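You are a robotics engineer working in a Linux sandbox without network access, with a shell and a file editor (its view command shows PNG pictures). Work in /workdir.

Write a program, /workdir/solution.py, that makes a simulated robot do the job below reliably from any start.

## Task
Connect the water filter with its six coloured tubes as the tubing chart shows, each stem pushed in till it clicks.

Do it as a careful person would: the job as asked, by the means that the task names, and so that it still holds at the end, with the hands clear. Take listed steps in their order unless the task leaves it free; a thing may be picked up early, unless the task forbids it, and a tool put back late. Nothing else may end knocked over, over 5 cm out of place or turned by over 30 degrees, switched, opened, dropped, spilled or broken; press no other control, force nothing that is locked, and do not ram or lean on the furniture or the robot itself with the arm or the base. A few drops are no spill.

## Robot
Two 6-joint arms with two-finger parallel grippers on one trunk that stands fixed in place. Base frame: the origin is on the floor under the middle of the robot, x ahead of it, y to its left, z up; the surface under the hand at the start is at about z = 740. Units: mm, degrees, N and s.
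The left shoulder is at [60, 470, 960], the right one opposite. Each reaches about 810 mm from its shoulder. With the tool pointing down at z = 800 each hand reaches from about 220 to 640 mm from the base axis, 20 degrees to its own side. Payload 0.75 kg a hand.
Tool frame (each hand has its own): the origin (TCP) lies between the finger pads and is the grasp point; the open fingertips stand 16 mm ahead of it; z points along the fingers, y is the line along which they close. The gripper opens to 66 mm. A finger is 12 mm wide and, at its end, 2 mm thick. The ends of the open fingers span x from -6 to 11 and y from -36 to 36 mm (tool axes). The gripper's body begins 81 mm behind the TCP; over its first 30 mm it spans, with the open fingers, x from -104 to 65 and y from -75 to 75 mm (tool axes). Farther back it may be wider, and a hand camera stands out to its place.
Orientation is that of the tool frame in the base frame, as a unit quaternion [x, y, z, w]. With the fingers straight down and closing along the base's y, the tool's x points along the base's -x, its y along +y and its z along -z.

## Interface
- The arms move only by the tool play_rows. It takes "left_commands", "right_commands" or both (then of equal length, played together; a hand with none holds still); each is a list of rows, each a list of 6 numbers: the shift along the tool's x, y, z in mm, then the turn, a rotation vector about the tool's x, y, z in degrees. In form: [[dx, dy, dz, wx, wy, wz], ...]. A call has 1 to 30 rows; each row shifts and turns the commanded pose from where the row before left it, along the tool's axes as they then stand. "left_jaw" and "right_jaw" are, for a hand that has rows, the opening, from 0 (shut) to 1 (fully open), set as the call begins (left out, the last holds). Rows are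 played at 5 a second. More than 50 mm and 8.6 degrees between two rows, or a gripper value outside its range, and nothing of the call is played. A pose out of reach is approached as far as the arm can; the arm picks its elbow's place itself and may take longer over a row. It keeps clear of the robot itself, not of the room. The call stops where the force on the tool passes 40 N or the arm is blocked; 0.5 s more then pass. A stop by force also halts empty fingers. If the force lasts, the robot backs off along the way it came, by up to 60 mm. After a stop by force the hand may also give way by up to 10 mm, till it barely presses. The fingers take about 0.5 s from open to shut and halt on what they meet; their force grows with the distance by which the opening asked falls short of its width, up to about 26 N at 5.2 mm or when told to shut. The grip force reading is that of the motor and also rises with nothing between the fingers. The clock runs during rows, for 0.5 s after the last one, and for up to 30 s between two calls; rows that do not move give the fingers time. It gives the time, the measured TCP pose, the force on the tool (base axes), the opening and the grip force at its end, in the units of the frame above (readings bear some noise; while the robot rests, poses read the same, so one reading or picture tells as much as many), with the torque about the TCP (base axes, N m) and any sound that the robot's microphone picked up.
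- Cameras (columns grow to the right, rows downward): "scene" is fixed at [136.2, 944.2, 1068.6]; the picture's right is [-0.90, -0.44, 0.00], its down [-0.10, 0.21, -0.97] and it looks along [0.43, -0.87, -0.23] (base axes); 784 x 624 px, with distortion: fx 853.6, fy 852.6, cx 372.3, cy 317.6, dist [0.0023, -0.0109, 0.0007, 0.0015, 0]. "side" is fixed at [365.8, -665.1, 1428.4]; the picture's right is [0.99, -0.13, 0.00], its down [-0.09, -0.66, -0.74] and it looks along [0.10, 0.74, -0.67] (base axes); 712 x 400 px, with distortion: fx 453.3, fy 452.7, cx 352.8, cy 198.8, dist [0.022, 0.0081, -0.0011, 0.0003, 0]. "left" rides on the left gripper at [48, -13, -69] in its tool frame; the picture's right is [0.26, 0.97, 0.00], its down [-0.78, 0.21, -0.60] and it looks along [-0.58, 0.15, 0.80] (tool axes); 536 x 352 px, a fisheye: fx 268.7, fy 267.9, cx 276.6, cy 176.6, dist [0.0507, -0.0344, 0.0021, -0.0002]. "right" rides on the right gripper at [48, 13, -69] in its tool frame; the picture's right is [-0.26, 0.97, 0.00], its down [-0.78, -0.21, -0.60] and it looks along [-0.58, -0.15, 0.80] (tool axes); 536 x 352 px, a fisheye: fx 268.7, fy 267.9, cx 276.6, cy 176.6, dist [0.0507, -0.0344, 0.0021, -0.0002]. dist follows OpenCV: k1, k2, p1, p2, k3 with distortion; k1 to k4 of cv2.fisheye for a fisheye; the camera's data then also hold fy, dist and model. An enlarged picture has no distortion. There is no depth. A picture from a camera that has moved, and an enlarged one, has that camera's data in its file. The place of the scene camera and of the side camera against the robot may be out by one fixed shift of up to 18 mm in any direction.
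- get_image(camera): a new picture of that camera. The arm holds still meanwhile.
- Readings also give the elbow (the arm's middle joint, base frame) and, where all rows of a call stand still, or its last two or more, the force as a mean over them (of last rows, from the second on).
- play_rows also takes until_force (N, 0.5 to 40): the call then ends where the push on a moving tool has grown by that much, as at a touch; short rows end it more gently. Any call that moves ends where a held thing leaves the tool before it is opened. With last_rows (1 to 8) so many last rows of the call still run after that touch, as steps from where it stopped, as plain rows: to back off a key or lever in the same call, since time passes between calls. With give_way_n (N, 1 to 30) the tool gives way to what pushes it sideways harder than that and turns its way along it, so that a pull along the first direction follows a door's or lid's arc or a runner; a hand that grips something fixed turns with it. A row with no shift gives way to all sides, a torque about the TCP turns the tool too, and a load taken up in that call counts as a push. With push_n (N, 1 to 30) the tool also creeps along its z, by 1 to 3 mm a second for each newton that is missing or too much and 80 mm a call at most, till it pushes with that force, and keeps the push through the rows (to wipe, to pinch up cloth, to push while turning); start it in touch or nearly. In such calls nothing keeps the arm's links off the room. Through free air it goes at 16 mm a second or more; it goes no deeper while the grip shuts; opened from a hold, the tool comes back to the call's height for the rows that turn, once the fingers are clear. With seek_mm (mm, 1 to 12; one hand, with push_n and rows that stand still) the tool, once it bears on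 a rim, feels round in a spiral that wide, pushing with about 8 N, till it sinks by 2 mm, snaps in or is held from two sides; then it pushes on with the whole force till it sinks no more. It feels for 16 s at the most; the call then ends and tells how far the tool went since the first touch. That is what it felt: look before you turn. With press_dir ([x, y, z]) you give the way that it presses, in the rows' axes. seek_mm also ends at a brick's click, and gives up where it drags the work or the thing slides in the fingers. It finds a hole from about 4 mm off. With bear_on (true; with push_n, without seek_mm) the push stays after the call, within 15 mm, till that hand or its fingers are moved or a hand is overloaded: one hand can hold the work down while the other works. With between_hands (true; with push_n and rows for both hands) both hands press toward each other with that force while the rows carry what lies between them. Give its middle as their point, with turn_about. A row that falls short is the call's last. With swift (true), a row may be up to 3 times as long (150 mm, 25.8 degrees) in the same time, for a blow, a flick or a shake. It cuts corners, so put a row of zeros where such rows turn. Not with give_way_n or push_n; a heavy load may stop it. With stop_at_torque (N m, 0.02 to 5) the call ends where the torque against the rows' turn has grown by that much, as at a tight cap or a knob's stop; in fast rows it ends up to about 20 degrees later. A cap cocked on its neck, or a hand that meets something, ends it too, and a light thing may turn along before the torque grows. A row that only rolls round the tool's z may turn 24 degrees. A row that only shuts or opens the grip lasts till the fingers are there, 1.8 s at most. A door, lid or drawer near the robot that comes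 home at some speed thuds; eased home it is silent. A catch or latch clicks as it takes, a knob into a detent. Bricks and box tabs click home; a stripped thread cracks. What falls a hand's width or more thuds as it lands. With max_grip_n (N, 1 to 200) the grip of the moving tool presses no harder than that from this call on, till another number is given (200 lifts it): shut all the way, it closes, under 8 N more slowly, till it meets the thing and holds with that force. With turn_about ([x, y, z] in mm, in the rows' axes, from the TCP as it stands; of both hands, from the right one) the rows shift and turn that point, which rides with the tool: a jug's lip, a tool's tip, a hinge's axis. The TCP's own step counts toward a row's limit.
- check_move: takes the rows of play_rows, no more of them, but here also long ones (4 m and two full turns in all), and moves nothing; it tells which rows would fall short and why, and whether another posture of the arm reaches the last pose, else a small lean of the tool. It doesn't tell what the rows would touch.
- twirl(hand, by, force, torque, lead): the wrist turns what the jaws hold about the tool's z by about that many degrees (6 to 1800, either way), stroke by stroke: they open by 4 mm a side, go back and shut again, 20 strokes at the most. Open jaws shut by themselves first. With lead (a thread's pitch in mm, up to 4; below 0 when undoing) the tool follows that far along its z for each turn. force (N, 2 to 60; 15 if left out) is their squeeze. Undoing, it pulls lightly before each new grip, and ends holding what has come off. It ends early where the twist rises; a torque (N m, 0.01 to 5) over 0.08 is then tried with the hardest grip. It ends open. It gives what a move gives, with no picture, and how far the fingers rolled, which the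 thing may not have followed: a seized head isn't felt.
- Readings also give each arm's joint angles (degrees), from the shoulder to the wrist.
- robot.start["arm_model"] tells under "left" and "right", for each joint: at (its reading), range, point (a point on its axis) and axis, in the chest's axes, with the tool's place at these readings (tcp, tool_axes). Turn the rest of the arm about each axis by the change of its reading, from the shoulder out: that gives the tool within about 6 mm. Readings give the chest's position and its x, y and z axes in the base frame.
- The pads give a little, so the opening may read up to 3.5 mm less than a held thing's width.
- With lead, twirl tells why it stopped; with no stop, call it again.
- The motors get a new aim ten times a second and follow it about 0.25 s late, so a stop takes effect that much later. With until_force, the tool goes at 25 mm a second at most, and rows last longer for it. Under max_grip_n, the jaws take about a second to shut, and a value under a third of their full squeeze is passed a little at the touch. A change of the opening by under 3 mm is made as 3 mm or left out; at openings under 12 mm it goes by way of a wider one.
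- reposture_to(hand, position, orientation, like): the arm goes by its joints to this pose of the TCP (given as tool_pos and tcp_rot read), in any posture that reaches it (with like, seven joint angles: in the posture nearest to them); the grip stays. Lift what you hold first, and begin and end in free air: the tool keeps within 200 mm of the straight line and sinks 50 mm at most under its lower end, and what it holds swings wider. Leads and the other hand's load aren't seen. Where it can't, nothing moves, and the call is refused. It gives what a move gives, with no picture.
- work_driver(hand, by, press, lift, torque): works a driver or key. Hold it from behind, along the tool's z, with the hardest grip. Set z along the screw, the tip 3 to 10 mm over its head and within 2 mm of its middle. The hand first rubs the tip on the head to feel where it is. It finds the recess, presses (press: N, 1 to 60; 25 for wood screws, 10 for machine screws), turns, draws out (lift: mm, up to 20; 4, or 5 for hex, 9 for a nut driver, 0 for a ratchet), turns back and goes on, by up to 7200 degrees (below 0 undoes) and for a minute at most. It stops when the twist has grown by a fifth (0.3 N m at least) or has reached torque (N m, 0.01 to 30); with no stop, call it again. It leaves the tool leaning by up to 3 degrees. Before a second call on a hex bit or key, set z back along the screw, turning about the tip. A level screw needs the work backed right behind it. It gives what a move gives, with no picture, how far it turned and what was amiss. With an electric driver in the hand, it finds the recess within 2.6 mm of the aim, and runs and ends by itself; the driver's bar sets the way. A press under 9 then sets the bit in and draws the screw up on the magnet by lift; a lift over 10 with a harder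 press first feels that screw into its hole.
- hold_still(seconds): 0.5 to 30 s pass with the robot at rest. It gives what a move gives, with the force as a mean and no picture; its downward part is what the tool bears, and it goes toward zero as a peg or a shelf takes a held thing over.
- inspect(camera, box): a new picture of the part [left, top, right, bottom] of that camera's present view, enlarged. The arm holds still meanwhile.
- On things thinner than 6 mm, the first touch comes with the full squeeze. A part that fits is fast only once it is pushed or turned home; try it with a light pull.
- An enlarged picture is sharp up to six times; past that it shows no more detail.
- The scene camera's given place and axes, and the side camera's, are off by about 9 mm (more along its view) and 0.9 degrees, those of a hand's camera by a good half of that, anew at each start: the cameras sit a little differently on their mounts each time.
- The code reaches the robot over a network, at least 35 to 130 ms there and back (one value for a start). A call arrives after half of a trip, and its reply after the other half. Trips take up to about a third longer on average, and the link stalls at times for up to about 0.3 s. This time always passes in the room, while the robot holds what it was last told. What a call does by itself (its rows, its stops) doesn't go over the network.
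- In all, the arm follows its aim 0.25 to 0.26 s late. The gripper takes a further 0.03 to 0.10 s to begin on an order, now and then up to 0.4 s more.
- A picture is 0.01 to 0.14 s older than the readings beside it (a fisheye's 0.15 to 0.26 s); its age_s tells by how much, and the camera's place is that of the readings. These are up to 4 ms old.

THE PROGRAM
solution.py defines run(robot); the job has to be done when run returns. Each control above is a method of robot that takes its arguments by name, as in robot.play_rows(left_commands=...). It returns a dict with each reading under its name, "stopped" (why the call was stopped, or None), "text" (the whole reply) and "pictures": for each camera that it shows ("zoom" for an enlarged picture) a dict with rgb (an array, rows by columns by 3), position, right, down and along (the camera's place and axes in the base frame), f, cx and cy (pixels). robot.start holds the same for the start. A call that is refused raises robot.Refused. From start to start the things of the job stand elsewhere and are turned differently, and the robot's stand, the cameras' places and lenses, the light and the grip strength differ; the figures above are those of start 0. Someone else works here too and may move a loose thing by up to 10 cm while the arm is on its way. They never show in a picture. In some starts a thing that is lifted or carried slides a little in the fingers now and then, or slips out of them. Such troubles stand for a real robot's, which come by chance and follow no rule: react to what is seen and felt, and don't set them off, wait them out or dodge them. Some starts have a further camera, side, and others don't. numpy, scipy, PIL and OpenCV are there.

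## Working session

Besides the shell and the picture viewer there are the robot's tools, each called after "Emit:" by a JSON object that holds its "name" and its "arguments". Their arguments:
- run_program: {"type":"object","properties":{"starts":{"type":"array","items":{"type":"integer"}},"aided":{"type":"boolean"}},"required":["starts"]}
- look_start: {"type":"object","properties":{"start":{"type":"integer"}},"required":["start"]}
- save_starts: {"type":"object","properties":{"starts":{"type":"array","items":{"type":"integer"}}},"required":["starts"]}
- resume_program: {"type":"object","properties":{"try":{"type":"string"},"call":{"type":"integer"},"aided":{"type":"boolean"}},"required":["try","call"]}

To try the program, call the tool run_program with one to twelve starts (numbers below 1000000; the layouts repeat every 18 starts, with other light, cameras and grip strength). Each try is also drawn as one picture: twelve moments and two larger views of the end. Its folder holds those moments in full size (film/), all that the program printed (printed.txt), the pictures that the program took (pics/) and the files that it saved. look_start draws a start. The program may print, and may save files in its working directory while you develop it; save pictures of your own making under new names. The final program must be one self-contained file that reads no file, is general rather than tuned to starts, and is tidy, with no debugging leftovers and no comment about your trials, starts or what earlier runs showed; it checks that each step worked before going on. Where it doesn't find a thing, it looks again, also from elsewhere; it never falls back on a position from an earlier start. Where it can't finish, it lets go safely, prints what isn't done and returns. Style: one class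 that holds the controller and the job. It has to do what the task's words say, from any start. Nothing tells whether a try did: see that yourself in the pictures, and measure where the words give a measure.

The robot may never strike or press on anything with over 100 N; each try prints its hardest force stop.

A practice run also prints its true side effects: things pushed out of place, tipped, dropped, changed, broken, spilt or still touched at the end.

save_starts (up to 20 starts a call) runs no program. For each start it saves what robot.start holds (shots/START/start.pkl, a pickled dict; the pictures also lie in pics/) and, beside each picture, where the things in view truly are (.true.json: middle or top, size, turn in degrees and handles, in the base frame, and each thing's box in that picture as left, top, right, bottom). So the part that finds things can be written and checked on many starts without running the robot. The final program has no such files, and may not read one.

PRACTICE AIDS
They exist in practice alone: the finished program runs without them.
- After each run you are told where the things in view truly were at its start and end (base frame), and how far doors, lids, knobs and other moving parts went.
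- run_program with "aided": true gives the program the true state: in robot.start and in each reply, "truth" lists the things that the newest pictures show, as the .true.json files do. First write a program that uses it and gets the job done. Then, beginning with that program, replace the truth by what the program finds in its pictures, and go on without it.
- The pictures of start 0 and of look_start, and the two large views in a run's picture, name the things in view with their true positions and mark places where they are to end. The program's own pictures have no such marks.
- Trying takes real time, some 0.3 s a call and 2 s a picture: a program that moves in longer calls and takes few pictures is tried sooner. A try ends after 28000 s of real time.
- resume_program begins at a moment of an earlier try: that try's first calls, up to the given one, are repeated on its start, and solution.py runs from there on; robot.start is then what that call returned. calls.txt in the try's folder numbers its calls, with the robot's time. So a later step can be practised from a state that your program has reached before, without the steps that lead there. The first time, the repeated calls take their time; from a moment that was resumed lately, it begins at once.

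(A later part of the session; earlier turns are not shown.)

```bash
cd /workdir; ls; wc -l src/*; cat mk.sh; cat src/1head.py src/2arm.py
```

```text
an1.py
an2.py
an3.py
an4.py
an5.py
an6.py
an7.py
brief.sh
cam.py
core.py
dev.py
e0.py
e1.py
e2.py
e3.py
e4.py
e5.py
e6.py
e7.py
e8.py
fm.sh
lib0.py
mk.sh
mont.py
off.py
pics
pv.py
runs
sfm.py
sfm2.py
shots
show.py
solution.py
src
st.sh
start0
sum.py
t1.py
t10.py
t11.py
t12.py
t13.py
t14.py
t15.py
t16.py
t17.py
t18.py
t19.py
t2.py
t20.py
t21.py
t22.py
t23.py
t24.py
t25.py
t26.py
t3.py
t4.py
t5.py
t6.py
t7.py
t8.py
t9.py
tv.py
v
  122 src/1head.py
  156 src/2arm.py
  175 src/3cam.py
  168 src/4plug.py
   61 src/5job.py
  168 src/6plan.py
  180 src/7act.py
    3 src/9run.py
 1033 total
#!/bin/bash
cd /workdir; cat src/[1-9]*.py > core.py; if [ $# -gt 0 ]; then cat core.py dev.py "$@" > solution.py; fi
"""Connects the water filter's six tubes to their ports, guided by the two hand cameras."""
from collections import Counter, namedtuple
from itertools import product

import cv2
import numpy as np
from scipy.optimize import least_squares
from scipy.spatial import cKDTree
from scipy.spatial.distance import cdist
from scipy.spatial.transform import Rotation

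HANDS = ('left', 'right')
SIDE = {'left': 1, 'right': -1}
JOINTS = [0, 1, 3, 4, 5, 6]
FULL_OPENING = 66.0
ARM_LENGTH = 606.0
CARRY_HEIGHT = 85.0
MOST_STEPS = 36

# Degrees by which a joint rests off its command after turning up or down, and their growth per mm of reach.
LAGS = np.array([[-0.17, -0.4, -0.05, -0.1, -0.1, -0.1], [0.17, 0.28, 0.68, 0.2, 0.15, 0.2]])
LAG_GROWTH = np.array([[0, 0.00135, 0, 0, 0, 0], [0, 0.0046, 0, 0, 0, 0]])
SAG = np.array([0, 0.0025, 0.0003, 0, 0, 0])  # degrees per mm of reach
STIFFNESS = np.array([2500, 2900, 3700, 1300, 2300, 300])  # N mm per degree

# The grip's axes are the tool's with x forward and z up toward the wrist.
FLIP = np.diag([-1.0, 1.0, -1.0, 1.0])

# The board frame: origin on the table under the supply port, x into the ports, y to the left, z up.
PORT_HEIGHT = 45.0
PORTS = np.array([[0.0, -along, PORT_HEIGHT] for along in (0, 85, 135, 205, 255, 325, 375, 425, 505, 590, 640)])
TANK = np.array([0.0, -745.0, PORT_HEIGHT])
RING_EDGES = ((8.5, 1.0), (5.5, -1.0), (4.0, 0.5))
CHART = {'yellow': (10,), 'blue': (6, 9), 'black': (7, 8), 'green': (4, 5), 'white': (2, 3), 'red': (0, 1)}
# The long blue tube goes first, as it has to cross its neighbours' places; a higher number waits longer.
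PATIENCE = {'yellow': 0, 'blue': 10, 'black': 45, 'green': 45, 'white': 55, 'red': 70}
STATIONS = np.arange(100, -750, -140)
BOARD_GUESS = np.array([520.0, 370.0, 740.0])

# A plug is given by the middle of its body and its yaw and pitch; lengths run from there toward the stem's tip.
BODY_RADIUS, BODY_END, STEM_RADIUS, STEM_END = 7.5, 12.0, 3.12, 28.0
GRIP_POINT = np.array([0.0, 0.0, 11.0])
FINGER_ROOM = 34.5  # from the stem's tip back to the fingers' middle at the blocks' top, for the stem to go home

# Offsets of the aim, sideways and upward, for successive approaches to a port, and the forces that follow.
AIMS = ((0, 0.4), (0, 0.6), (0, 1.2), (0, -0.3), (0.8, 0.6), (-0.8, 0.6), (0, 2.0), (0, -1.1))
PUSHES = (1, 2, 3, 5, 7, 9, 12, 17, 22, 27, 32)

# How far each part of a hand's calibration may be out: board shift and turn, joints, tool shift and turn.
CALIBRATION_SPREAD = np.r_[150, 200, 5, np.radians([0.3, 0.3, 4]), np.radians([1, 1, 2, 2]),
                           2, 2, 2, np.radians([0.8, 0.8, 4])]

# Lean and roll are the hand's angles about the thing held; shift is how far ahead of its middle it is gripped.
Grip = namedtuple('Grip', 'cost hand lean roll shift opening')


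def turn(vector):
    return cv2.Rodrigues(np.asarray(vector, float))[0]


def turn_vector(matrix):
    return Rotation.from_matrix(matrix[:3, :3]).as_rotvec()


def frame(rotation=np.eye(3), position=(0, 0, 0)):
    pose = np.eye(4)
    pose[:3, :3], pose[:3, 3] = rotation, position
    return pose


def carry(pose, points):
    return np.asarray(points) @ pose[:3, :3].T + pose[:3, 3]


def unit(vectors):
    return vectors / np.maximum(np.linalg.norm(vectors, axis=-1, keepdims=True), 1e-9)


def attitude(yaw=0.0, lean=0.0, roll=0.0):
    """Fingers down, leant forward, rolled about the forward line, then turned about the vertical."""
    return Rotation.from_euler('ZXY', [yaw, roll, -lean], degrees=True).as_matrix() @ FLIP[:3, :3]


def ramp(values, low, high):
    return np.clip((values - low) / (high - low), 0, 1)


def heading(yaw, pitch):
    return np.stack([np.cos(yaw) * np.cos(pitch), np.sin(yaw) * np.cos(pitch), np.sin(pitch)], -1)


def project(view, points):
    """Pixels of points given in the camera's axes."""
    return points[..., :2] / np.maximum(points[..., 2:], 1.0) * view['f'] + [view['cx'] - 0.5, view['cy'] - 0.5]


def sample(image, pixels, outside=0.0):
    flat = pixels.reshape(-1, pixels.shape[-2], 2).astype(np.float32)
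    values = cv2.remap(image, flat, None, cv2.INTER_LINEAR, borderValue=(outside,) * 4)
    return values.reshape(pixels.shape[:-1] + image.shape[2:])


def blur(image, width):
    return cv2.GaussianBlur(image, (0, 0), width)


def evolve(score, start, spread, scales, size=200, rounds=8):
    """The best parameters near start, by differential evolution on ever finer scales."""
    random = np.random.default_rng(0)
    flock = start + spread * random.normal(size=(5 * size, len(spread)))
    flock[0] = start
    for scale in scales:
        values = score(flock, scale)
        for _ in range(rounds):
            order = np.argsort(-values)[:size]
            flock, values = flock[order], values[order]
            leader, one, other = (flock[random.integers(n, size=size)] for n in (size // 5, size, size))
            trials = leader + random.uniform(0.2, 0.9, (size, 1)) * (one - other)
            flock, values = np.vstack([flock, trials]), np.r_[values, score(trials, scale)]
    return flock[values.argmax()], values.max()


class FilterPlumber:
    def __init__(self, robot):
        self.robot = robot
        self.reading = robot.start
        self.arm = {hand: self.read_arm(hand) for hand in HANDS}
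        self.aim = {hand: self.read_pose(hand) for hand in HANDS}
        self.lens = {hand: robot.start['pictures'][hand] for hand in HANDS}
        self.mount = {hand: self.read_mount(hand) for hand in HANDS}
        self.calibration = {hand: np.zeros(len(CALIBRATION_SPREAD)) for hand in HANDS}
        self.sightings = {hand: [] for hand in HANDS}
        self.rising = {hand: np.ones(6, bool) for hand in HANDS}
        self.extra_lag = {hand: np.zeros(6) for hand in HANDS}
        self.wood = {}
        self.active = None
        self.tubes = {}
        self.seated = set()
        self.setbacks = Counter()
        self.clicked = False

    # ---------------------------------------------------------------- arm model

    def read_arm(self, hand):
        model = self.robot.start['arm_model'][hand]
        chest = frame(np.array(self.reading['chest axes']).T, self.reading['chest position'])
        tool = frame(Rotation.from_matrix(np.array(model['tool_axes']).T).as_matrix(), model['tcp'])
        return dict(at=np.radians(model['at'])[JOINTS], range=np.radians(model['range'])[JOINTS],
                    point=carry(chest, model['point'])[JOINTS],
                    axis=unit(np.array(model['axis'])[JOINTS] @ chest[:3, :3].T), tool=chest @ tool)

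    def read_pose(self, hand):
        return frame(Rotation.from_quat(self.reading[hand + '_tcp_rot']).as_matrix(), self.reading[hand + '_tool_pos'])

    def read_mount(self, hand):
        lens = self.lens[hand]
        axes = Rotation.from_matrix(np.array([lens['right'], lens['down'], lens['along']]).T).as_matrix()
        return np.linalg.inv(self.read_pose(hand)) @ frame(axes, lens['position'])

    def forward(self, hand, angles):
        """The tool's pose and Jacobian at these joint angles."""
        arm, pose, axes, points = self.arm[hand], np.eye(4), [], []
        for axis, point, change in zip(arm['axis'], arm['point'], angles - arm['at']):
            axes.append(pose[:3, :3] @ axis)
            points.append(carry(pose, point))
            rotation = turn(axis * change)
            pose = pose @ frame(rotation, point - rotation @ point)
        pose = pose @ arm['tool']
        return pose, np.vstack([np.cross(axes, pose[:3, 3] - np.array(points)).T, np.array(axes).T])

    def inverse(self, hand, goal):
        """Joint angles for a pose, elbow up and wrist unflipped, or None where it is out of reach."""
        offset = goal[:3, 3] - 200 * goal[:3, 2] - self.arm[hand]['point'][0]
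        bearing = np.arctan2(offset[1], offset[0])
        angles = np.array([bearing, 0.6, 1.3, 0.0, 1.0, bearing])
        for _ in range(40):
            pose, jacobian = self.forward(hand, angles)
            miss = np.r_[goal[:3, 3] - pose[:3, 3], turn_vector(goal[:3, :3] @ pose[:3, :3].T)]
            change = np.linalg.lstsq(jacobian, miss, rcond=None)[0]
            angles = angles + change * min(1.0, 0.4 / (abs(change).max() + 1e-12))
            angles[[2, 4]] = np.maximum(angles[[2, 4]], 0.05)
            if abs(change).max() < 1e-6:
                low, high = self.arm[hand]['range'].T
                return angles if ((angles > low) & (angles < high)).all() else None
        return None

    # ---------------------------------------------------------------- motion

    def play(self, hand, goal, opening=None, step=30.0, least=2, rest=1, **options):
        """Moves the commanded pose straight to goal. False if the robot stopped on the way."""
        if opening is not None:
            options[hand + '_jaw'] = float(opening / FULL_OPENING)
        start = pose = self.aim[hand]
        shift, twist = goal[:3, 3] - start[:3, 3], turn_vector(start[:3, :3].T @ goal[:3, :3])
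        count = int(np.ceil(max(least, np.linalg.norm(shift) / step, np.degrees(np.linalg.norm(twist)) / 6)))
        rows = []
        for part in np.arange(1, count + 1) / count:
            row = np.linalg.inv(pose) @ frame(start[:3, :3] @ turn(twist * part), start[:3, 3] + shift * part)
            rows.append([*row[:3, 3].round(1), *np.degrees(turn_vector(row)).round(2)])  # as finely as the robot takes them
            pose = pose @ frame(turn(np.radians(rows[-1][3:])), rows[-1][:3])
        rows += [[0.0] * 6] * rest
        for first in range(0, len(rows), 30):
            commands = {hand + '_commands': np.array(rows[first:first + 30]).tolist()}
            self.reading = self.robot.play_rows(**commands, **options)
            self.clicked |= any(word in self.reading['text'] for word in ('snap', 'click'))
            if self.reading['stopped']:
                self.aim[hand] = self.holding_aim(hand)
                return False
        self.aim[hand] = pose
        return True

    def repose(self, hand, goal):
        """Goes to a pose by the joints, which also makes the commanded pose known again after a stop."""
        angles = self.inverse(hand, goal)
        options = {} if angles is None else {'like': np.insert(np.degrees(angles), 2, 0).tolist()}
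        orientation = Rotation.from_matrix(goal[:3, :3]).as_quat().tolist()
        try:
            self.reading = self.robot.reposture_to(hand=hand, position=goal[:3, 3].tolist(), orientation=orientation, **options)
            self.aim[hand], self.extra_lag[hand] = goal, np.zeros(6)
        except self.robot.Refused:
            self.play(hand, goal)

    def where(self, hand):
        """The tool's pose in the board frame."""
        angles = np.radians(self.reading[hand + '_joint angles'])[JOINTS]
        return self.true_pose(hand, self.read_pose(hand), self.forward(hand, angles)[1])

    def angles_for(self, hand, goal):
        """The joint readings that put the tool at this pose in the board frame, or None."""
        read, jacobian = np.eye(4), np.zeros((6, 6))
        for _ in range(3):
            read = read @ np.linalg.inv(self.true_pose(hand, read, jacobian)) @ goal
            read = read @ np.linalg.inv(self.true_pose(hand, read, jacobian)) @ goal
            angles = self.inverse(hand, read)
            if angles is None:
                return None
            jacobian = self.forward(hand, angles)[1]
        return angles

    def go(self, hand, goal, push=None, **options):
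        """Moves the tool to a pose in the board frame, allowing for the joints' lag and for a push at the grip."""
        angles = self.angles_for(hand, goal)
        if angles is None:
            return False
        before = self.inverse(hand, self.read_pose(hand))
        if push is None and before is not None:
            self.rising[hand] = np.where(abs(angles - before) > np.radians(0.25), angles > before, self.rising[hand])
        pose, jacobian = self.forward(hand, angles)
        lag = np.where(self.rising[hand], *(LAGS + LAG_GROWTH * abs(jacobian[2, 1]))) + self.extra_lag[hand]
        if push is not None:
            lag -= np.r_[push, np.cross(pose[:3, :3] @ GRIP_POINT, push)] @ jacobian / STIFFNESS
        finished = self.play(hand, self.forward(hand, angles - np.radians(lag))[0], **options)
        after = self.inverse(hand, self.read_pose(hand))
        if finished and push is None and after is not None:
            self.extra_lag[hand] = np.clip(self.extra_lag[hand] + 0.45 * np.degrees(after - angles), -1.5, 1.5)
        return finished

    def holding_aim(self, hand):
        """The command under which the hand stays where it is, neither pushing nor pulling."""
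        angles = np.radians(self.reading[hand + '_joint angles'])[JOINTS]
        pose, jacobian = self.forward(hand, angles)
        lifted = self.forward(hand, angles - np.radians(SAG * abs(jacobian[2, 1])))[0]
        return self.read_pose(hand) @ np.linalg.inv(pose) @ lifted

    def grip(self, hand, force=200):
        """Shuts the fingers; gives the width of what they hold."""
        self.play(hand, self.aim[hand], 0, rest=5, max_grip_n=force)
        return self.reading[hand + '_gripper_width']

    def park(self, hand):
        self.repose(hand, frame(attitude(), (300, SIDE[hand] * 430, 1020)))

    def use(self, hand):
        """Gets the other hand out of the way."""
        if self.active not in (None, hand):
            self.park(self.active)
        self.active = hand
```

```bash
cd /workdir; cat src/3cam.py src/4plug.py
```

```text
    # ---------------------------------------------------------------- cameras

    def look(self, hand, point, size, shade=0.45):
        """An enlarged picture, size pixels of the camera's view wide, around a point given in the tool's axes."""
        lens, ray = self.lens[hand], unit(carry(np.linalg.inv(self.mount[hand]), point))
        middle = np.array([lens['cx'], lens['cy']]) + lens['f'] * np.arccos(ray[2]) * unit(ray[:2])
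        corner = np.clip(middle - size / 2, 0, np.array(lens['rgb'].shape[1::-1]) - size).astype(int).tolist()
        view = dict(self.robot.inspect(camera=hand, box=corner + [edge + size for edge in corner])['pictures']['zoom'])
        view.update(hand=hand, shade=shade, read=self.read_pose(hand), opening=self.reading[hand + '_gripper_width'],
                    jacobian=self.forward(hand, np.radians(self.reading[hand + '_joint angles'])[JOINTS])[1])
        view['log'] = np.log(view['rgb'].astype(np.float32) + 8)
        view['light'] = view['log'].mean(2)
        view['open'] = self.beside_fingers(view)
        return view

    def true_pose(self, hand, read, jacobian, calibration=None):
        """Where in the board frame the tool is when it reads so."""
        board_shift, board_turn, joints, tool_shift, tool_turn = np.split(
            self.calibration[hand] if calibration is None else calibration, [3, 6, 10, 13])
        twist = jacobian[..., 1:5] @ joints
        bent = Rotation.from_rotvec(twist[..., 3:]).as_matrix() @ read[..., :3, :3]
        pose = read.copy()
        pose[..., :3, :3] = turn(board_turn) @ bent @ turn(tool_turn)
        pose[..., :3, 3] = (read[..., :3, 3] + twist[..., :3] + bent @ tool_shift
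                            - BOARD_GUESS - board_shift) @ turn(board_turn).T
        return pose

    def camera(self, view):
        return self.true_pose(view['hand'], view['read'], view['jacobian']) @ self.mount[view['hand']]

    def pixels(self, view, points):
        return project(view, carry(np.linalg.inv(self.camera(view)), points))

    @staticmethod
    def finger_outline(side, opening, length):
        """Corners of a finger's outline as the hand's camera sees it, back to this length from its tip."""
        corners = np.array([[5 + 0.2 * length, 2 + 0.45 * length, 16 - length], [5, 2, 16], [5, 0, 16],
                            [-5, 0, 16], [-5 - 0.35 * length, 0.1 * length, 16 - length]])
        return (corners + [0, opening / 2, 0]) * [1, side, 1]

    def beside_fingers(self, view):
        """1 where the picture shows the room and 0 where it shows the hand's own fingers."""
        mask = np.ones(view['light'].shape, np.float32)
        for side in (1, -1):
            root = np.array([[-40, 10, -60], [-20, 60, -60], [20, 60, -20]]) + [0, view['opening'] / 2, 0]
            outline = np.vstack([self.finger_outline(side, view['opening'], 40), root * [1, side, 1]])
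            corners = project(view, carry(np.linalg.inv(self.mount[view['hand']]), outline))
            cv2.fillPoly(mask, [np.clip(corners, -9000, 9000).astype(np.int32)], 0)
        return cv2.erode(mask, np.ones((9, 9)))

    def find_fingers(self, hand, views):
        """Corrects the camera's place on the hand from where it sees the fingertips."""
        mount = self.mount[hand]

        def score(shifts, scale):
            total = 0.0
            for view in views:
                light = blur(view['light'], scale / 2)
                for side in (1, -1):
                    corners = self.finger_outline(side, view['opening'], 15)
                    edges = np.array([np.linspace(a, b, 8)[1:-1] for a, b in zip(corners, corners[1:])])
                    seen = project(view, (edges - mount[:3, 3] - shifts[:, None, None]) @ mount[:3, :3])
                    along = unit(seen[:, :, -1:] - seen[:, :, :1])
                    outward = side * scale * np.stack([-along[..., 1], along[..., 0]], -1)
                    contrast = sample(light, seen + outward) - sample(light, seen - outward)
                    total = total + np.tanh(contrast).mean(2) @ [0.3, 0.05, 0.35, 0.3]
            return total / (2 * len(views))

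        shift, quality = evolve(score, np.zeros(3), np.full(3, 5.0), (12, 5, 1.5))
        if quality > 0.3:
            mount[:3, 3] += shift
        return quality

    # ---------------------------------------------------------------- ports

    def find_rings(self, view, centre, reach, pitch, scale=1.0):
        """Ring-like spots on the plane of the ports near centre, as (support from 0 to 1, point), best first."""
        margin = int(np.ceil(10 * scale / pitch))
        across, up = (np.arange(-n, n + 1) * pitch for n in (np.array(reach) / pitch).astype(int) + margin)
        grid = centre + np.stack(np.broadcast_arrays(0.0, across[None], up[:, None]), -1)
        patch = blur(sample(view['light'], self.pixels(view, grid), np.nan), 0.8)
        slope_up, slope_across = np.nan_to_num(np.gradient(patch, pitch))
        strength = np.hypot(slope_up, slope_across) + 0.05
        offsets = np.arange(-margin, margin + 1) * pitch
        radius = np.hypot(offsets[None], offsets[:, None]) + 1e-6
        weight = sum(sign * np.exp(-0.5 * ((radius - edge * scale) / (0.6 * pitch)) ** 2) for edge, sign in RING_EDGES)
        weight = weight / abs(weight).sum() / radius
        support = (cv2.filter2D(slope_across / strength, -1, weight * offsets[None])
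                   + cv2.filter2D(slope_up / strength, -1, weight * offsets[:, None]))
        peaks = (support == cv2.dilate(support, np.ones((margin, margin)))) & (support > 0.15)
        rings = []
        for row, column in np.argwhere(peaks[margin:-margin, margin:-margin]) + margin:
            lines = support[row, column - 1:column + 2], support[row - 1:row + 2, column]
            finer = [0.5 * (a - c) / (a - 2 * b + c - 1e-9) for a, b, c in lines]
            rings.append((support[row, column], grid[row, column] + np.r_[0, finer] * pitch))
        return sorted(rings, key=lambda ring: -ring[0])

    def note_port(self, view, port, point):
        camera = self.camera(view)
        ray = unit((point - camera[:3, 3]) @ camera[:3, :3])
        self.sightings[view['hand']].append((view['read'], view['jacobian'], PORTS[port], ray))

    def calibrate(self, hand):
        """Fits the hand's calibration to all its sightings of ports; gives each sighting's miss in mm."""
        reads, jacobians, ports, rays = map(np.array, zip(*self.sightings[hand]))

        def misses(scaled):
            cameras = self.true_pose(hand, reads, jacobians, scaled * CALIBRATION_SPREAD) @ self.mount[hand]
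            local = np.einsum('nij,ni->nj', cameras[:, :3, :3], ports - cameras[:, :3, 3])
            return np.cross(local, rays), np.linalg.norm(local, axis=1, keepdims=True)

        def residuals(scaled):
            miss, distance = misses(scaled)
            miss = miss / (0.15 + 0.001 * distance)
            return np.r_[(miss / (1 + (miss ** 2).sum(1, keepdims=True) / 9) ** 0.25).ravel(), scaled]

        scaled = least_squares(residuals, self.calibration[hand] / CALIBRATION_SPREAD).x
        self.calibration[hand] = scaled * CALIBRATION_SPREAD
        return np.linalg.norm(misses(scaled)[0], axis=1)

    @staticmethod
    def match_ports(points):
        """The largest set of these points that is spaced like the row of ports, as {port: point}."""
        best, along = {}, PORTS[:, 1]
        for first in points:
            for second in points[abs(first[1] - points[:, 1] - 80) < 52]:
                for port in range(len(PORTS) - 1):
                    stretch = (first[1] - second[1]) / (along[port] - along[port + 1])
                    if not 0.6 < stretch < 1.6 or abs(first[2] - second[2]) > 0.2 * (first[1] - second[1]):
                        continue
                    match = {port: first, port + 1: second}
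                    for other in sorted(set(range(len(PORTS))) - set(match), key=lambda k: abs(k - port - 0.5)):
                        near = sorted(match, key=lambda k: abs(k - other))[:3]
                        line = np.polyfit(along[near], [match[k] for k in near], 1)
                        distance = np.linalg.norm(points - line[0] * along[other] - line[1], axis=1)
                        if distance.min() < 2 + 0.07 * abs(along[other] - along[near[0]]):
                            match[other] = points[distance.argmin()]
                    best = max(best, match, key=len)
        return best

    def find_board(self, views):
        """Gives the hand its first calibration from pictures of the row of ports, all taken from one place."""
        view = views[0]
        centre = np.array([0.0, self.camera(view)[1, 3], PORT_HEIGHT])
        rings = sorted((ring for part in views for scale in (0.75, 0.87, 1.0, 1.15, 1.32)
                        for ring in self.find_rings(part, centre, (520, 100), 0.7, scale)[:12]), key=lambda r: -r[0])
        points = []
        for support, point in rings:
            if support > 0.4 and all(np.linalg.norm(point - other) > 8 for other in points):
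                points.append(point)
        match = self.match_ports(np.array(points[:25]).reshape(-1, 3))
        if len(match) >= 7:
            for port, point in match.items():
                self.note_port(view, port, point)
            if np.median(self.calibrate(view['hand'])) < 1.0:
                return True
        self.sightings[view['hand']].clear()
        self.calibration[view['hand']][:] = 0
        return False

    def sight_ports(self, view, reach, ports=range(len(PORTS))):
        """Refines the hand's calibration with the open ports that this picture shows."""
        camera, count = self.camera(view), 0
        for port in ports:
            ray = PORTS[port] - camera[:3, 3]
            distance = np.linalg.norm(ray)
            if ray[0] > 0.35 * distance and distance < 1.4 * view['f']:
                rings = self.find_rings(view, PORTS[port], (reach, reach), np.clip(distance / view['f'], 0.25, 0.5))
                if rings and rings[0][0] > 0.5:
                    self.note_port(view, port, rings[0][1])
                    count += 1
        if count:
            self.calibrate(view['hand'])
        return count

    # ---------------------------------------------------------------- plugs

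    def learn_wood(self, views):
        """Takes the table's colour as the measure for a camera's brightness and colour cast."""
        x, y = np.meshgrid(np.arange(-250, -30, 3), np.arange(-700, 100, 3))
        colours = []
        for view in views:
            pixels = self.pixels(view, np.stack([x, y, 0 * x], -1))
            colours.append(sample(view['log'], pixels)[sample(view['open'], pixels) > 0.99])
        self.wood[views[0]['hand']] = np.median(np.vstack(colours), axis=0)

    def colours(self, view):
        """For each pixel, how much it looks like each tube."""
        if 'colours' not in view:
            red, green, blue = np.moveaxis(blur(view['log'], 0.8) - self.wood[view['hand']], -1, 0)
            light, warm, cool = (red + green + blue) / 3 + view['shade'], red - green + 0.22, blue - green - 0.42
            plain = ramp(warm, -0.3, -0.15) * ramp(warm, 0.45, 0.25) * ramp(cool, 0.4, 0.25)
            view['colours'] = dict(
                red=ramp(warm, 0.45, 0.7) * ramp(cool, -0.8, -0.6),
                green=ramp(warm, -0.03, -0.25) * ramp(cool, -0.05, -0.25),
                blue=ramp(cool, 0.15, 0.35),
                yellow=ramp(cool, -0.72, -0.98) * ramp(warm, -0.1, 0.05) * ramp(warm, 0.7, 0.55),
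                black=ramp(light, -0.2, -0.55) * plain * ramp(cool, -0.43 - 0.15 * view['shade'], -0.28) * ramp(cool, 0.26, 0.14),
                white=ramp(cool, -0.34, -0.2) * ramp(light, -0.25, 0.0) * plain)
        return view['colours']

    def tube_mask(self, view, colour):
        """The pixels of a tube's colour; for black and white, without the board and the blue tube's fringe."""
        mask = self.colours(view)[colour] * view['open']
        if colour in ('black', 'white'):
            mask *= 1 - cv2.dilate(self.colours(view)['blue'], np.ones((11, 11)))
            middle = self.camera(view)[1, 3]
            board = [[x, middle + aside, 0] for x, aside in ((-8, -450), (-8, 450), (400, 450), (400, -450))]
            cv2.fillPoly(mask, [np.clip(self.pixels(view, board), -9000, 9000).astype(np.int32)], 0)
        return mask

    def trace_tube(self, views, colour):
        """Points in space on a tube and its plugs: each pixel of its colour, at the height on which the views agree."""
        heights = np.arange(3.0, 110, 3)
        masks = [self.tube_mask(view, colour) for view in views]
        layers = [np.dstack([blur(mask, 2), view['open']]) for view, mask in zip(views, masks)]
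        cloud = [np.zeros((0, 3))]
        for view, mask in zip(views, masks):
            camera = self.camera(view)
            pixels = 2 * np.argwhere(mask[::2, ::2] > 0.5)[:, ::-1] - [view['cx'] - 0.5, view['cy'] - 0.5]
            rays = np.c_[pixels / view['f'], np.ones(len(pixels))] @ camera[:3, :3].T
            points = camera[:3, 3] + rays[:, None] * ((heights - camera[2, 3]) / rays[:, 2:])[..., None]
            points = points[(points[:, -1, 0] < 0) & (points[:, 0, 0] > -400)][:6000]
            if not len(points):
                continue
            votes = sum(sample(layer, self.pixels(other, points))
                        for other, layer in zip(views, layers) if other is not view) + np.zeros(points.shape[:2] + (2,))
            near = np.exp(-cdist(points[:, 0], points[:, 0], 'sqeuclidean') / 60)
            agreed, seen = near @ np.moveaxis(votes, -1, 0) / near.sum(1, keepdims=True)
            agreement = (agreed + 0.06) / (seen + 0.2) - 0.0015 * heights
            points = points[np.arange(len(points)), agreement.argmax(1)]
            cloud.append(points[(agreement.max(1) > 0.25) & (near.sum(1) > 8) & (points[:, 0] < -11)])
        cloud = np.vstack(cloud)
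        return cloud[np.unique((cloud / [1.5, 1.5, 6]).round(), axis=0, return_index=True)[1]]

    @staticmethod
    def spot_plugs(cloud, colour):
        """The parts of a tube's cloud that are shaped like a plug, as (likeness, rough pose), best first."""
        squash = np.array([1, 1, 0.15])
        tree = cKDTree(cloud * squash)

        def filled(centres, offsets):
            places = centres.reshape((-1,) + (1,) * (offsets.ndim - 1) + (3,)) + offsets
            return (tree.query(places * squash, distance_upper_bound=2.2)[0] < 2.2).mean(-1)

        yaws = np.radians(np.arange(-180, 180, 10))
        ahead, aside = heading(yaws, 0 * yaws), heading(yaws + np.pi / 2, 0 * yaws)
        centres = cloud[filled(cloud, 6.5 * ahead[::3]) > 0.6]
        centres = centres[np.unique((centres / [2.5, 2.5, 12]).round(), axis=0, return_index=True)[1]]

        def zone(lengths, widths):
            return filled(centres, np.stack([a * ahead + b * aside for a in lengths for b in widths], 1))

        match = (zone((-9, -3, 3, 9), (-7, 7)) + 0.3 * zone((-20, -28, -36), (0,)) - 0.5 * zone((-6, 6), (-13, 13))
                 - 0.4 * zone((-20, 19), (-7.5, 7.5)) - 0.3 * zone((35, 40) if colour == 'white' else (19, 26), (0,)))
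        plugs = []
        for index in np.argsort(-match, axis=None)[:(match > 0.6).sum()]:
            centre, yaw = centres[index // len(yaws)], yaws[index % len(yaws)]
            if all(np.linalg.norm(centre - plug[:3]) > 12 or np.cos(yaw - plug[3]) < -0.5 for _, plug in plugs):
                plugs.append((match.flat[index], np.r_[centre[:2], max(centre[2], BODY_RADIUS), yaw, 0]))
        return plugs[:6]

    def leads_into(self, colour, port):
        """Whether the last survey shows this tube running up to the port."""
        return (abs(self.tubes[colour] - PORTS[port] - [-45, 0, -2]) < [15, 9, 14]).all(1).sum() > 30

    def find_plugs(self, views, colour):
        """The plugs of a tube that these views show, as (belief, pose), best first."""
        stuck = {port: np.r_[PORTS[port] - [17, 0, 0], 0, 0] for port in CHART[colour] if self.leads_into(colour, port)}
        roughs = [(likeness, rough) for likeness, rough in self.spot_plugs(self.tubes[colour], colour)
                  if all(np.linalg.norm(rough[:3] - plug[:3]) > 25 for plug in stuck.values())]
        roughs += [(1.0, plug) for port, plug in stuck.items() if port not in self.seated]
        found = []
        for likeness, rough in roughs:
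            ends = rough[:3] + np.outer([-BODY_END, 0, BODY_END], heading(*rough[3:]))
            showing = [view for view in views if sample(view['open'], self.pixels(view, ends)).min() > 0.5]
            showing = sorted(showing, key=lambda view: abs(self.camera(view)[1, 3] - rough[1]))[:3]
            if showing:
                spread = np.array([2.5, 2, 3 if len(showing) > 1 else 0.5, 0.15, 0.06 if rough[2] < 13 else 0.2])
                plug, fit = self.fit_plug(showing, [self.camera(view) for view in showing], colour, rough, spread)
                found.append((fit + 0.4 * (likeness - 1), plug))
        found.sort(key=lambda entry: -entry[0])
        return [(belief, plug) for k, (belief, plug) in enumerate(found)
                if belief > 0.3 and all(np.linalg.norm(plug[:3] - other[:3]) > 13 for _, other in found[:k])]

    @staticmethod
    def plug_outline(plugs, eye, grown):
        """Points on the outlines of plugs seen from eye, grown by some mm: body sides and ends, stem sides and tip."""
        middle, axis = plugs[:, None, :3], heading(plugs[:, 3], plugs[:, 4])[:, None]
        sight = unit(middle + BODY_END * axis - eye)
        aside = unit(np.cross(axis, sight))
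        slant = (axis * sight).sum(-1, keepdims=True)
        steep = np.sqrt(np.maximum(1 - slant ** 2, 0.05))
        upward = np.sign(slant) * np.cross(axis, aside)

        def sides(first, last, radius):
            steps = first + (last - first) * np.linspace(0, 1, 8)[:, None]
            return np.concatenate([middle + steps * axis + side * (radius + grown) * aside for side in (1, -1)], 1)

        def end(at, radius, degrees):
            angles = np.radians(degrees)[:, None]
            rim = np.sin(angles) * (radius + grown) * aside + np.sign(at) * np.cos(angles) * radius * upward
            return middle + (at + np.sign(at) * grown * np.cos(angles) / steep) * axis + rim

        hidden = np.clip(BODY_END + 7 * np.maximum(slant, 0) / steep + 1, 0, STEM_END - 2)
        return (sides(-BODY_END + 2, BODY_END - 2, BODY_RADIUS),
                end(-BODY_END + 0.9, BODY_RADIUS - 0.2, [-75, -65, -55, -45, 45, 55, 65, 75]),
                end(BODY_END - 0.3, BODY_RADIUS - 0.25, np.linspace(-70, 70, 12)),
                sides(hidden, STEM_END - 1, STEM_RADIUS),
                end(STEM_END - 0.8, STEM_RADIUS, np.linspace(-70, 70, 10)))

    def fit_plug(self, views, cameras, colour, start, spread, held=False):
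        """The plug's pose that best explains the pictures, and how well it does so, from 0 to 1."""
        weights = 0.25, 0.15, 0.2, 0.2, 0.2
        if not held and self.port_of(colour, start) is not None:
            weights, spread = (0.45, 0.3, 0.25), np.array([3, 0.7, 0.4, 0.02, 0.02])

        def score(plugs, scale):
            total = 0.0
            for view, camera in zip(views, cameras):
                eye, colours = camera[:3, 3], self.colours(view)
                zoom = view['f'] / np.linalg.norm(start[:3] - eye)
                scale = max(scale, 1.3 / zoom)
                if ('layers', colour, scale) not in view:
                    seen = 1.0 if held else view['open']
                    layers = np.dstack([colours[colour] * seen, colours['white'] * seen]), view['log']
                    view['layers', colour, scale] = [blur(layer, 0.5 * scale * zoom) for layer in layers]
                kinds, log = view['layers', colour, scale]
                parts = [self.plug_outline(plugs, eye, grown) for grown in (-scale, scale)]
                inner, outer = (project(view, (np.concatenate(part, 1) - eye) @ camera[:3, :3]) for part in parts)
                within, without = sample(kinds, inner), sample(kinds, outer)
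                step = sample(log, inner) - sample(log, outer)
                step = abs(step.mean(-1)) + 2 * abs(step[..., 2] - step[..., 0])
                edge = step / (step + 0.25)
                body = within[..., 0] * (edge + 1 - without[..., 0]) / 2
                stem = within[..., 1] * edge * (1 if colour == 'white' else 1 - without[..., 0])
                bounds = np.cumsum([0] + [part.shape[1] for part in parts[0]])
                for k, weight in enumerate(weights):
                    total = total + weight * (body if k < 3 else stem)[:, bounds[k]:bounds[k + 1]].mean(1)
            return total / len(views) - 0.004 * (((plugs - start) / spread) ** 2).sum(1)

        return evolve(score, start, spread, (1.6, 0.7, 0.2), size=100)
```

```bash
cd /workdir; cat src/5job.py src/6plan.py
```

```text
    # ---------------------------------------------------------------- getting to know the scene

    def easy_pose(self, hand, point, ahead, yaw, lean, rolls=range(0, 50, 5), elbow=55):
        """The pose with point this far ahead of the tool, rolled no more than it takes to keep the elbow bent."""
        for roll in rolls:
            rotation = attitude(yaw, lean, -SIDE[hand] * roll)
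            pose = frame(rotation, point - rotation @ ahead)
            angles = self.angles_for(hand, pose)
            if angles is not None and np.degrees(angles[2]) >= elbow:
                return pose
        return None

    def get_bearings(self, hand):
        """Calibrates a hand's camera against its fingers and against the row of ports."""
        side = SIDE[hand]
        self.use(hand)
        for x, y in ((300, 330), (280, 200), (330, 450)):
            views = []
            for opening in (30, FULL_OPENING):
                self.play(hand, frame(attitude(), (x - opening, side * y, 940)), opening, least=4)
                views.append(self.look(hand, (0, 0, 12), 160 + 2 * opening))
            if self.find_fingers(hand, views) > 0.3:
                break
        else:
            return False
        for x, y, z in ((330, 100, 920), (360, 180, 900), (300, 30, 950), (330, 260, 920)):
            self.play(hand, frame(attitude(0, 42), (x, side * y, z)))
            if self.find_board([self.look(hand, (-20, aside, 200), 230) for aside in (-190, 0, 190)]):
                break
        else:
            return False
        own = [port for port in range(len(PORTS)) if side * (PORTS[port, 1] + BOARD_GUESS[1] + self.calibration[hand][1]) > -60]
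        near, far = own[::side][0], own[::side][-1]
        for port, ahead, yaw, lean in ((far, 150, 20, 30), (far, 80, 0, 20), (own[len(own) // 2], 110, -25, 10),
                                       (own[len(own) // 2], 160, 15, 40), (near, 150, -30, 20), (near, 80, 0, 15)):
            point = np.array([-0.45 * ahead, 0, ahead])
            pose = self.easy_pose(hand, PORTS[port], point, -side * yaw, lean)
            if pose is not None and self.go(hand, pose):
                self.sight_ports(self.look(hand, point, 260), 14)
        return True

    def base_origin(self, hand):
        """Where the origin of the base frame lies in the board frame."""
        return -(BOARD_GUESS + self.calibration[hand][:3]) @ turn(self.calibration[hand][3:6]).T

    def survey(self, rows):
        """Pictures the table from above at these distances from the board, and traces the tubes in the pictures."""
        views, ahead = [], np.array([-68, 0, 366])
        for hand in HANDS[::-1] if self.active == 'right' else HANDS:
            for y, x in product(STATIONS[::-SIDE[hand]], rows):
                if (y > self.base_origin('left')[1]) != (hand == 'left'):
                    continue
                pose = self.easy_pose(hand, np.array([max(x, self.base_origin(hand)[0] + 350), y, 0]), ahead, 0, 5, elbow=45)
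                self.use(hand)
                if pose is not None and self.go(hand, pose, opening=FULL_OPENING):
                    views.append(self.look(hand, ahead, 265, shade=0.0))
            if hand not in self.wood:
                self.learn_wood([view for view in views if view['hand'] == hand])
        self.tubes = {colour: self.trace_tube(views, colour) for colour in CHART}
        return views

    # ---------------------------------------------------------------- planning

    def strain(self, hand, pose, longest=580):
        """What it costs the arm to take a pose: nothing unless it is nearly stretched or its wrist nearly straight."""
        wrist = pose[:3, 3] - 200 * pose[:3, 2] - self.base_origin(hand) - self.arm[hand]['point'][1]
        stretch = np.linalg.norm(wrist)
        if stretch > longest:
            return np.inf
        outward, bend = wrist / stretch, np.arccos(stretch / ARM_LENGTH)
        forearm = outward * np.cos(bend) - unit([0, 0, 1] - outward[2] * outward) * np.sin(bend)
        return 0.15 * max(0, stretch - longest + 45) + 0.06 * max(0, 30 - np.degrees(np.arccos(forearm @ pose[:3, 2]))) ** 2

    def fixtures(self, y, with_board=True):
        """Points on the seated plugs and on the front of the board around y."""
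        rims = np.array([(x, 8 * np.cos(a), 8 * np.sin(a)) for x in range(-26, 0, 5) for a in np.linspace(0, np.pi, 5)])
        points = [PORTS[port] + rims for port in self.seated if abs(PORTS[port, 1] - y) < 100]
        if with_board:
            points += [[(x, y + aside, z) for aside in range(-120, 120, 4) if PORTS[-1, 1] - 160 < y + aside < 45
                        for x, z in ((-10, 4), (-2, 25), (-2, 50), (-2, 73), (15, 75), (40, 75), (70, 100))]]
        return np.vstack([np.zeros((0, 3))] + [np.reshape(part, (-1, 3)) for part in points])

    @staticmethod
    def crowding(pose, opening, tubes, fixtures):
        """What it costs to bring the fingers to a pose: for tubes caught or touched, and for fixtures touched."""
        x, y, z = carry(np.linalg.inv(pose), np.vstack([tubes, fixtures])).T
        length, aside = 20 - z, abs(y) - opening / 2
        flare = np.clip(length - 3, 0, 62)
        touched = (length > 0) & (x > -6 - 0.36 * flare) & (x < 6 + 0.3 * flare) & (aside < 2.5 + 0.33 * flare)
        touched |= (length > 95) & (abs(y) < 78) & (x > np.where(length > 105, -106, -30)) & (x < 66)
        loose = np.arange(len(x)) < len(tubes)
        caught, trodden, brushed = (min(1, (touched & loose & kind).sum() / 12) for kind in (aside < 1, length < 15, True))
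        return 40 * caught + 10 * trodden + 4 * brushed + 100 * (touched & ~loose).any()

    @staticmethod
    def grasp_pose(thing, grip, back=0.0):
        """The tool's pose round a plug or a piece of tube, no lower than the table allows, drawn back by some mm."""
        rotation = attitude(np.degrees(thing[3]), grip.lean + np.degrees(thing[4]), grip.roll)
        middle = thing[:3] + grip.shift * heading(*thing[3:])
        sunk = max(0, abs(rotation[2]) @ [5, grip.opening / 2 + 2, 5] - middle[2] - 0.5)
        return frame(rotation, middle - rotation @ (GRIP_POINT + [0, 0, back + sunk]))

    def clutter(self, colour, thing):
        """The points of all tubes around a plug or a piece of tube, without its own."""
        points = []
        for other, cloud in self.tubes.items():
            along, aside, above = ((cloud - thing[:3]) @ turn([0, 0, thing[3]])).T
            own = (other == colour) & (abs(along) < 45) & (abs(aside) < 12) & (abs(above) < 25)
            stem = (other == 'white') & (abs(along - 20) < 14) & (abs(aside) < 8) & (abs(above) < 15)
            points.append(cloud[~own & ~stem & (np.hypot(along, aside) < 90)])
        return np.vstack(points)

    def best_grip(self, hand, colour, thing, for_push):
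        """The cheapest way for a hand to grasp a plug so that it can be pushed home, or else a piece of tube."""
        tubes, fixtures, grips = self.clutter(colour, thing), self.fixtures(thing[1]), []
        shifts = (-5, -2.5, 0, 3) if for_push else (0,)
        for lean, roll, shift, opening in product((3, 8, 13, 18, 23), range(-30, 31, 10), shifts, (20, 26)):
            grip = Grip(0, hand, lean, roll, shift, opening)
            pose = self.grasp_pose(thing, grip)
            cost = self.strain(hand, pose)
            if cost < np.inf:
                shallow = (carry(np.linalg.inv(pose), thing[:3]) - GRIP_POINT)[2]
                cost += self.crowding(pose, opening, tubes, fixtures) + 0.1 * abs(roll) + (opening < 25)
                if for_push:
                    room = STEM_END - shift + 30 * np.tan(np.radians(lean)) - FINGER_ROOM
                    cost += 0.2 * abs(lean - 17) + 0.3 * abs(shift + 2.5) + 2 * max(0, 5 - room) + 1.2 * max(0, shallow) ** 2
                else:
                    cost += 0.2 * abs(lean - 8) + 3 * max(0, shallow - 2)
                grips.append(grip._replace(cost=cost))
        feasible = (grip for grip in sorted(grips)[:60] if self.angles_for(hand, self.grasp_pose(thing, grip)) is not None)
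        return next(feasible, Grip(np.inf, hand, 0, 0, 0, 0))

    def best_push(self, hand, colour, port, lean):
        """The cheapest roll with which a hand can push a plug into this port, as (cost, roll)."""
        plug, pushes = np.r_[PORTS[port] - [BODY_END + 2, 0, 0], 0, 0], []
        tubes = np.vstack([cloud for other, cloud in self.tubes.items() if other != colour])
        tubes = tubes[(abs(tubes - plug[:3]) < 80).all(1)]
        for roll in range(-45, 46, 5):
            poses = [self.grasp_pose(plug, Grip(0, hand, lean, roll, shift, 14)) for shift in (0, -20, -40)]
            crowding = max(self.crowding(pose, 18, tubes, self.fixtures(plug[1], False)) for pose in poses)
            pushes.append((self.strain(hand, poses[0], 568) + 0.5 * crowding + 0.15 * abs(roll), roll))
        return min(pushes)

    def best_place(self, colour, plug, port, grip, pose):
        """Where a hand that holds a tube at pose should lay its plug, as (cost, the hand's pose there)."""
        others = [cloud for other, cloud in self.tubes.items() if other != colour] + [self.fixtures(plug[1], False)]
        tree = cKDTree(np.vstack(others + [[[1e3, 0, 0]]])[:, :2])
        pushers = [hand for hand in HANDS if self.best_push(hand, colour, port, 17)[0] < np.inf]
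        anchors = [PORTS[other] for other in CHART[colour] if other in self.seated] + [TANK] * (colour == 'yellow')
        best = np.inf, None
        for x, y, twist in product(range(-230, -50, 15), plug[1] + np.arange(-330, 331, 15), {0, -np.clip(plug[3], -1.2, 1.2)}):
            place, yaw = np.array([x, y, BODY_RADIUS]), plug[3] + twist
            way = np.linalg.norm(place - plug[:3])
            cost = 0.02 * (way + abs(y - PORTS[port, 1])) + 20 * (way < 35) + 3 * abs(twist) + 15 * max(0, abs(yaw) - 0.9)
            if cost > best[0] or x < self.base_origin(grip.hand)[0] + 310 or any(np.linalg.norm(place - a) > 260 for a in anchors):
                continue
            free = tree.query(place[:2] + np.outer([-14, -4, 6, 22], heading(yaw, 0.0)[:2]))[0]
            cost += 0.5 * np.maximum(0, [20, 24, 22, 8] - free).sum()
            if cost > best[0]:
                continue
            goal = frame(position=place) @ frame(turn([0, 0, twist])) @ frame(position=-plug[:3]) @ pose
            cost += self.strain(grip.hand, goal) + min(
                (self.strain(hand, self.grasp_pose(np.r_[place, yaw, 0], Grip(0, hand, 15, roll, 0, 20)), 572)
                 for hand in pushers for roll in (-10, 0, 10)), default=np.inf)
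            if cost < best[0]:
                best = cost, goal
        return best

    def tube_behind(self, colour, plug):
        """Poses of short pieces of a tube, following it back from its plug."""
        cloud, place, ahead, pieces = self.tubes[colour], plug[:3] - 16 * heading(*plug[3:]), heading(plug[3], 0.0), []
        for _ in range(8):
            near = cloud[np.linalg.norm((cloud - place + 14 * ahead) * [1, 1, 0.4], axis=1) < 7]
            if len(near) > 5:
                ahead = unit(unit((place - near.mean(0)) * [1, 1, 0]) + 0.5 * ahead)
                place = near.mean(0)
                pieces.append(np.r_[place[:2], max(3, place[2] - 9), np.arctan2(ahead[1], ahead[0]), 0])
            else:
                place = place - 14 * ahead
        return pieces

    @staticmethod
    def port_of(colour, plug):
        """The port of its tube in which a plug sticks, or None."""
        tip = plug[:3] + STEM_END * heading(*plug[3:])
        return next((port for port in CHART[colour] if tip[0] > 2 and (abs(plug[:3] - PORTS[port])[1:] < [6, 10]).all()), None)

    def pair_up(self, colour, plugs):
        """Gives the plugs that aren't home their ports, as (cost, plug, port); reopens a port whose plug has come out."""
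        stuck = {self.port_of(colour, plug): plug for _, plug in plugs[::-1]}
        loose = [(belief, plug) for belief, plug in plugs if self.port_of(colour, plug) is None]
        for port in self.seated & set(CHART[colour]):
            spare = sum(belief > 0.5 for belief, _ in loose) > len(set(CHART[colour]) - self.seated - set(stuck))
            if spare and not self.leads_into(colour, port):
                self.seated.remove(port)
        pairs = [(-30, stuck[port], port) for port in CHART[colour] if port in stuck and port not in self.seated]
        ports = [port for port in CHART[colour] if port not in stuck and port not in self.seated]
        loose = sorted((plug for _, plug in loose[:len(ports)]), key=lambda plug: -plug[1])
        if len(loose) < len(ports):
            return pairs + [(25, plug, max(ports, key=lambda port: abs(PORTS[port, 1] - plug[1]))) for plug in loose]
        if len(ports) < 2:
            return pairs + [(-20, plug, port) for plug, port in zip(loose, ports)]
        # A plug that overtakes the tube's other end would twist the tube into a loop.
        overtakes = loose[1][1] - PORTS[ports[0], 1], PORTS[ports[1], 1] - loose[0][1]
        return [(np.clip(0.5 * (far + 45), 0, 60), plug, port) for far, plug, port in zip(overtakes, loose, ports)]

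    def choose(self, views):
        """The cheapest next step as (cost, action, arguments), or None where no plug is found that needs one."""
        best = np.inf, None, ()
        for colour in CHART:
            for urge, plug, port in self.pair_up(colour, self.find_plugs(views, colour)):
                base = PATIENCE[colour] + urge
                for hand in HANDS:
                    cost = base + 15 * self.setbacks['connect', port]
                    if cost < best[0]:
                        grip = self.best_grip(hand, colour, plug, True)
                        cost += grip.cost + self.best_push(hand, colour, port, grip.lean)[0]
                        best = min(best, (cost, self.connect, (colour, plug, port, grip)), key=lambda step: step[0])
                cost = base + 25 + 15 * self.setbacks['shift', port]
                if cost < best[0] and self.port_of(colour, plug) is None:
                    holds = [(self.best_grip(hand, colour, piece, False), k, piece)
                             for k, piece in enumerate(self.tube_behind(colour, plug)) for hand in HANDS]
                    for grip, k, piece in sorted(holds, key=lambda hold: hold[0].cost + 1.5 * hold[1])[:3]:
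                        if cost + grip.cost < best[0]:
                            price, goal = self.best_place(colour, plug, port, grip, self.grasp_pose(piece, grip))
                            step = cost + grip.cost + 1.5 * k + price, self.shift, (colour, piece, port, grip, goal)
                            best = min(best, step, key=lambda step: step[0])
        return best if best[1] else None
```

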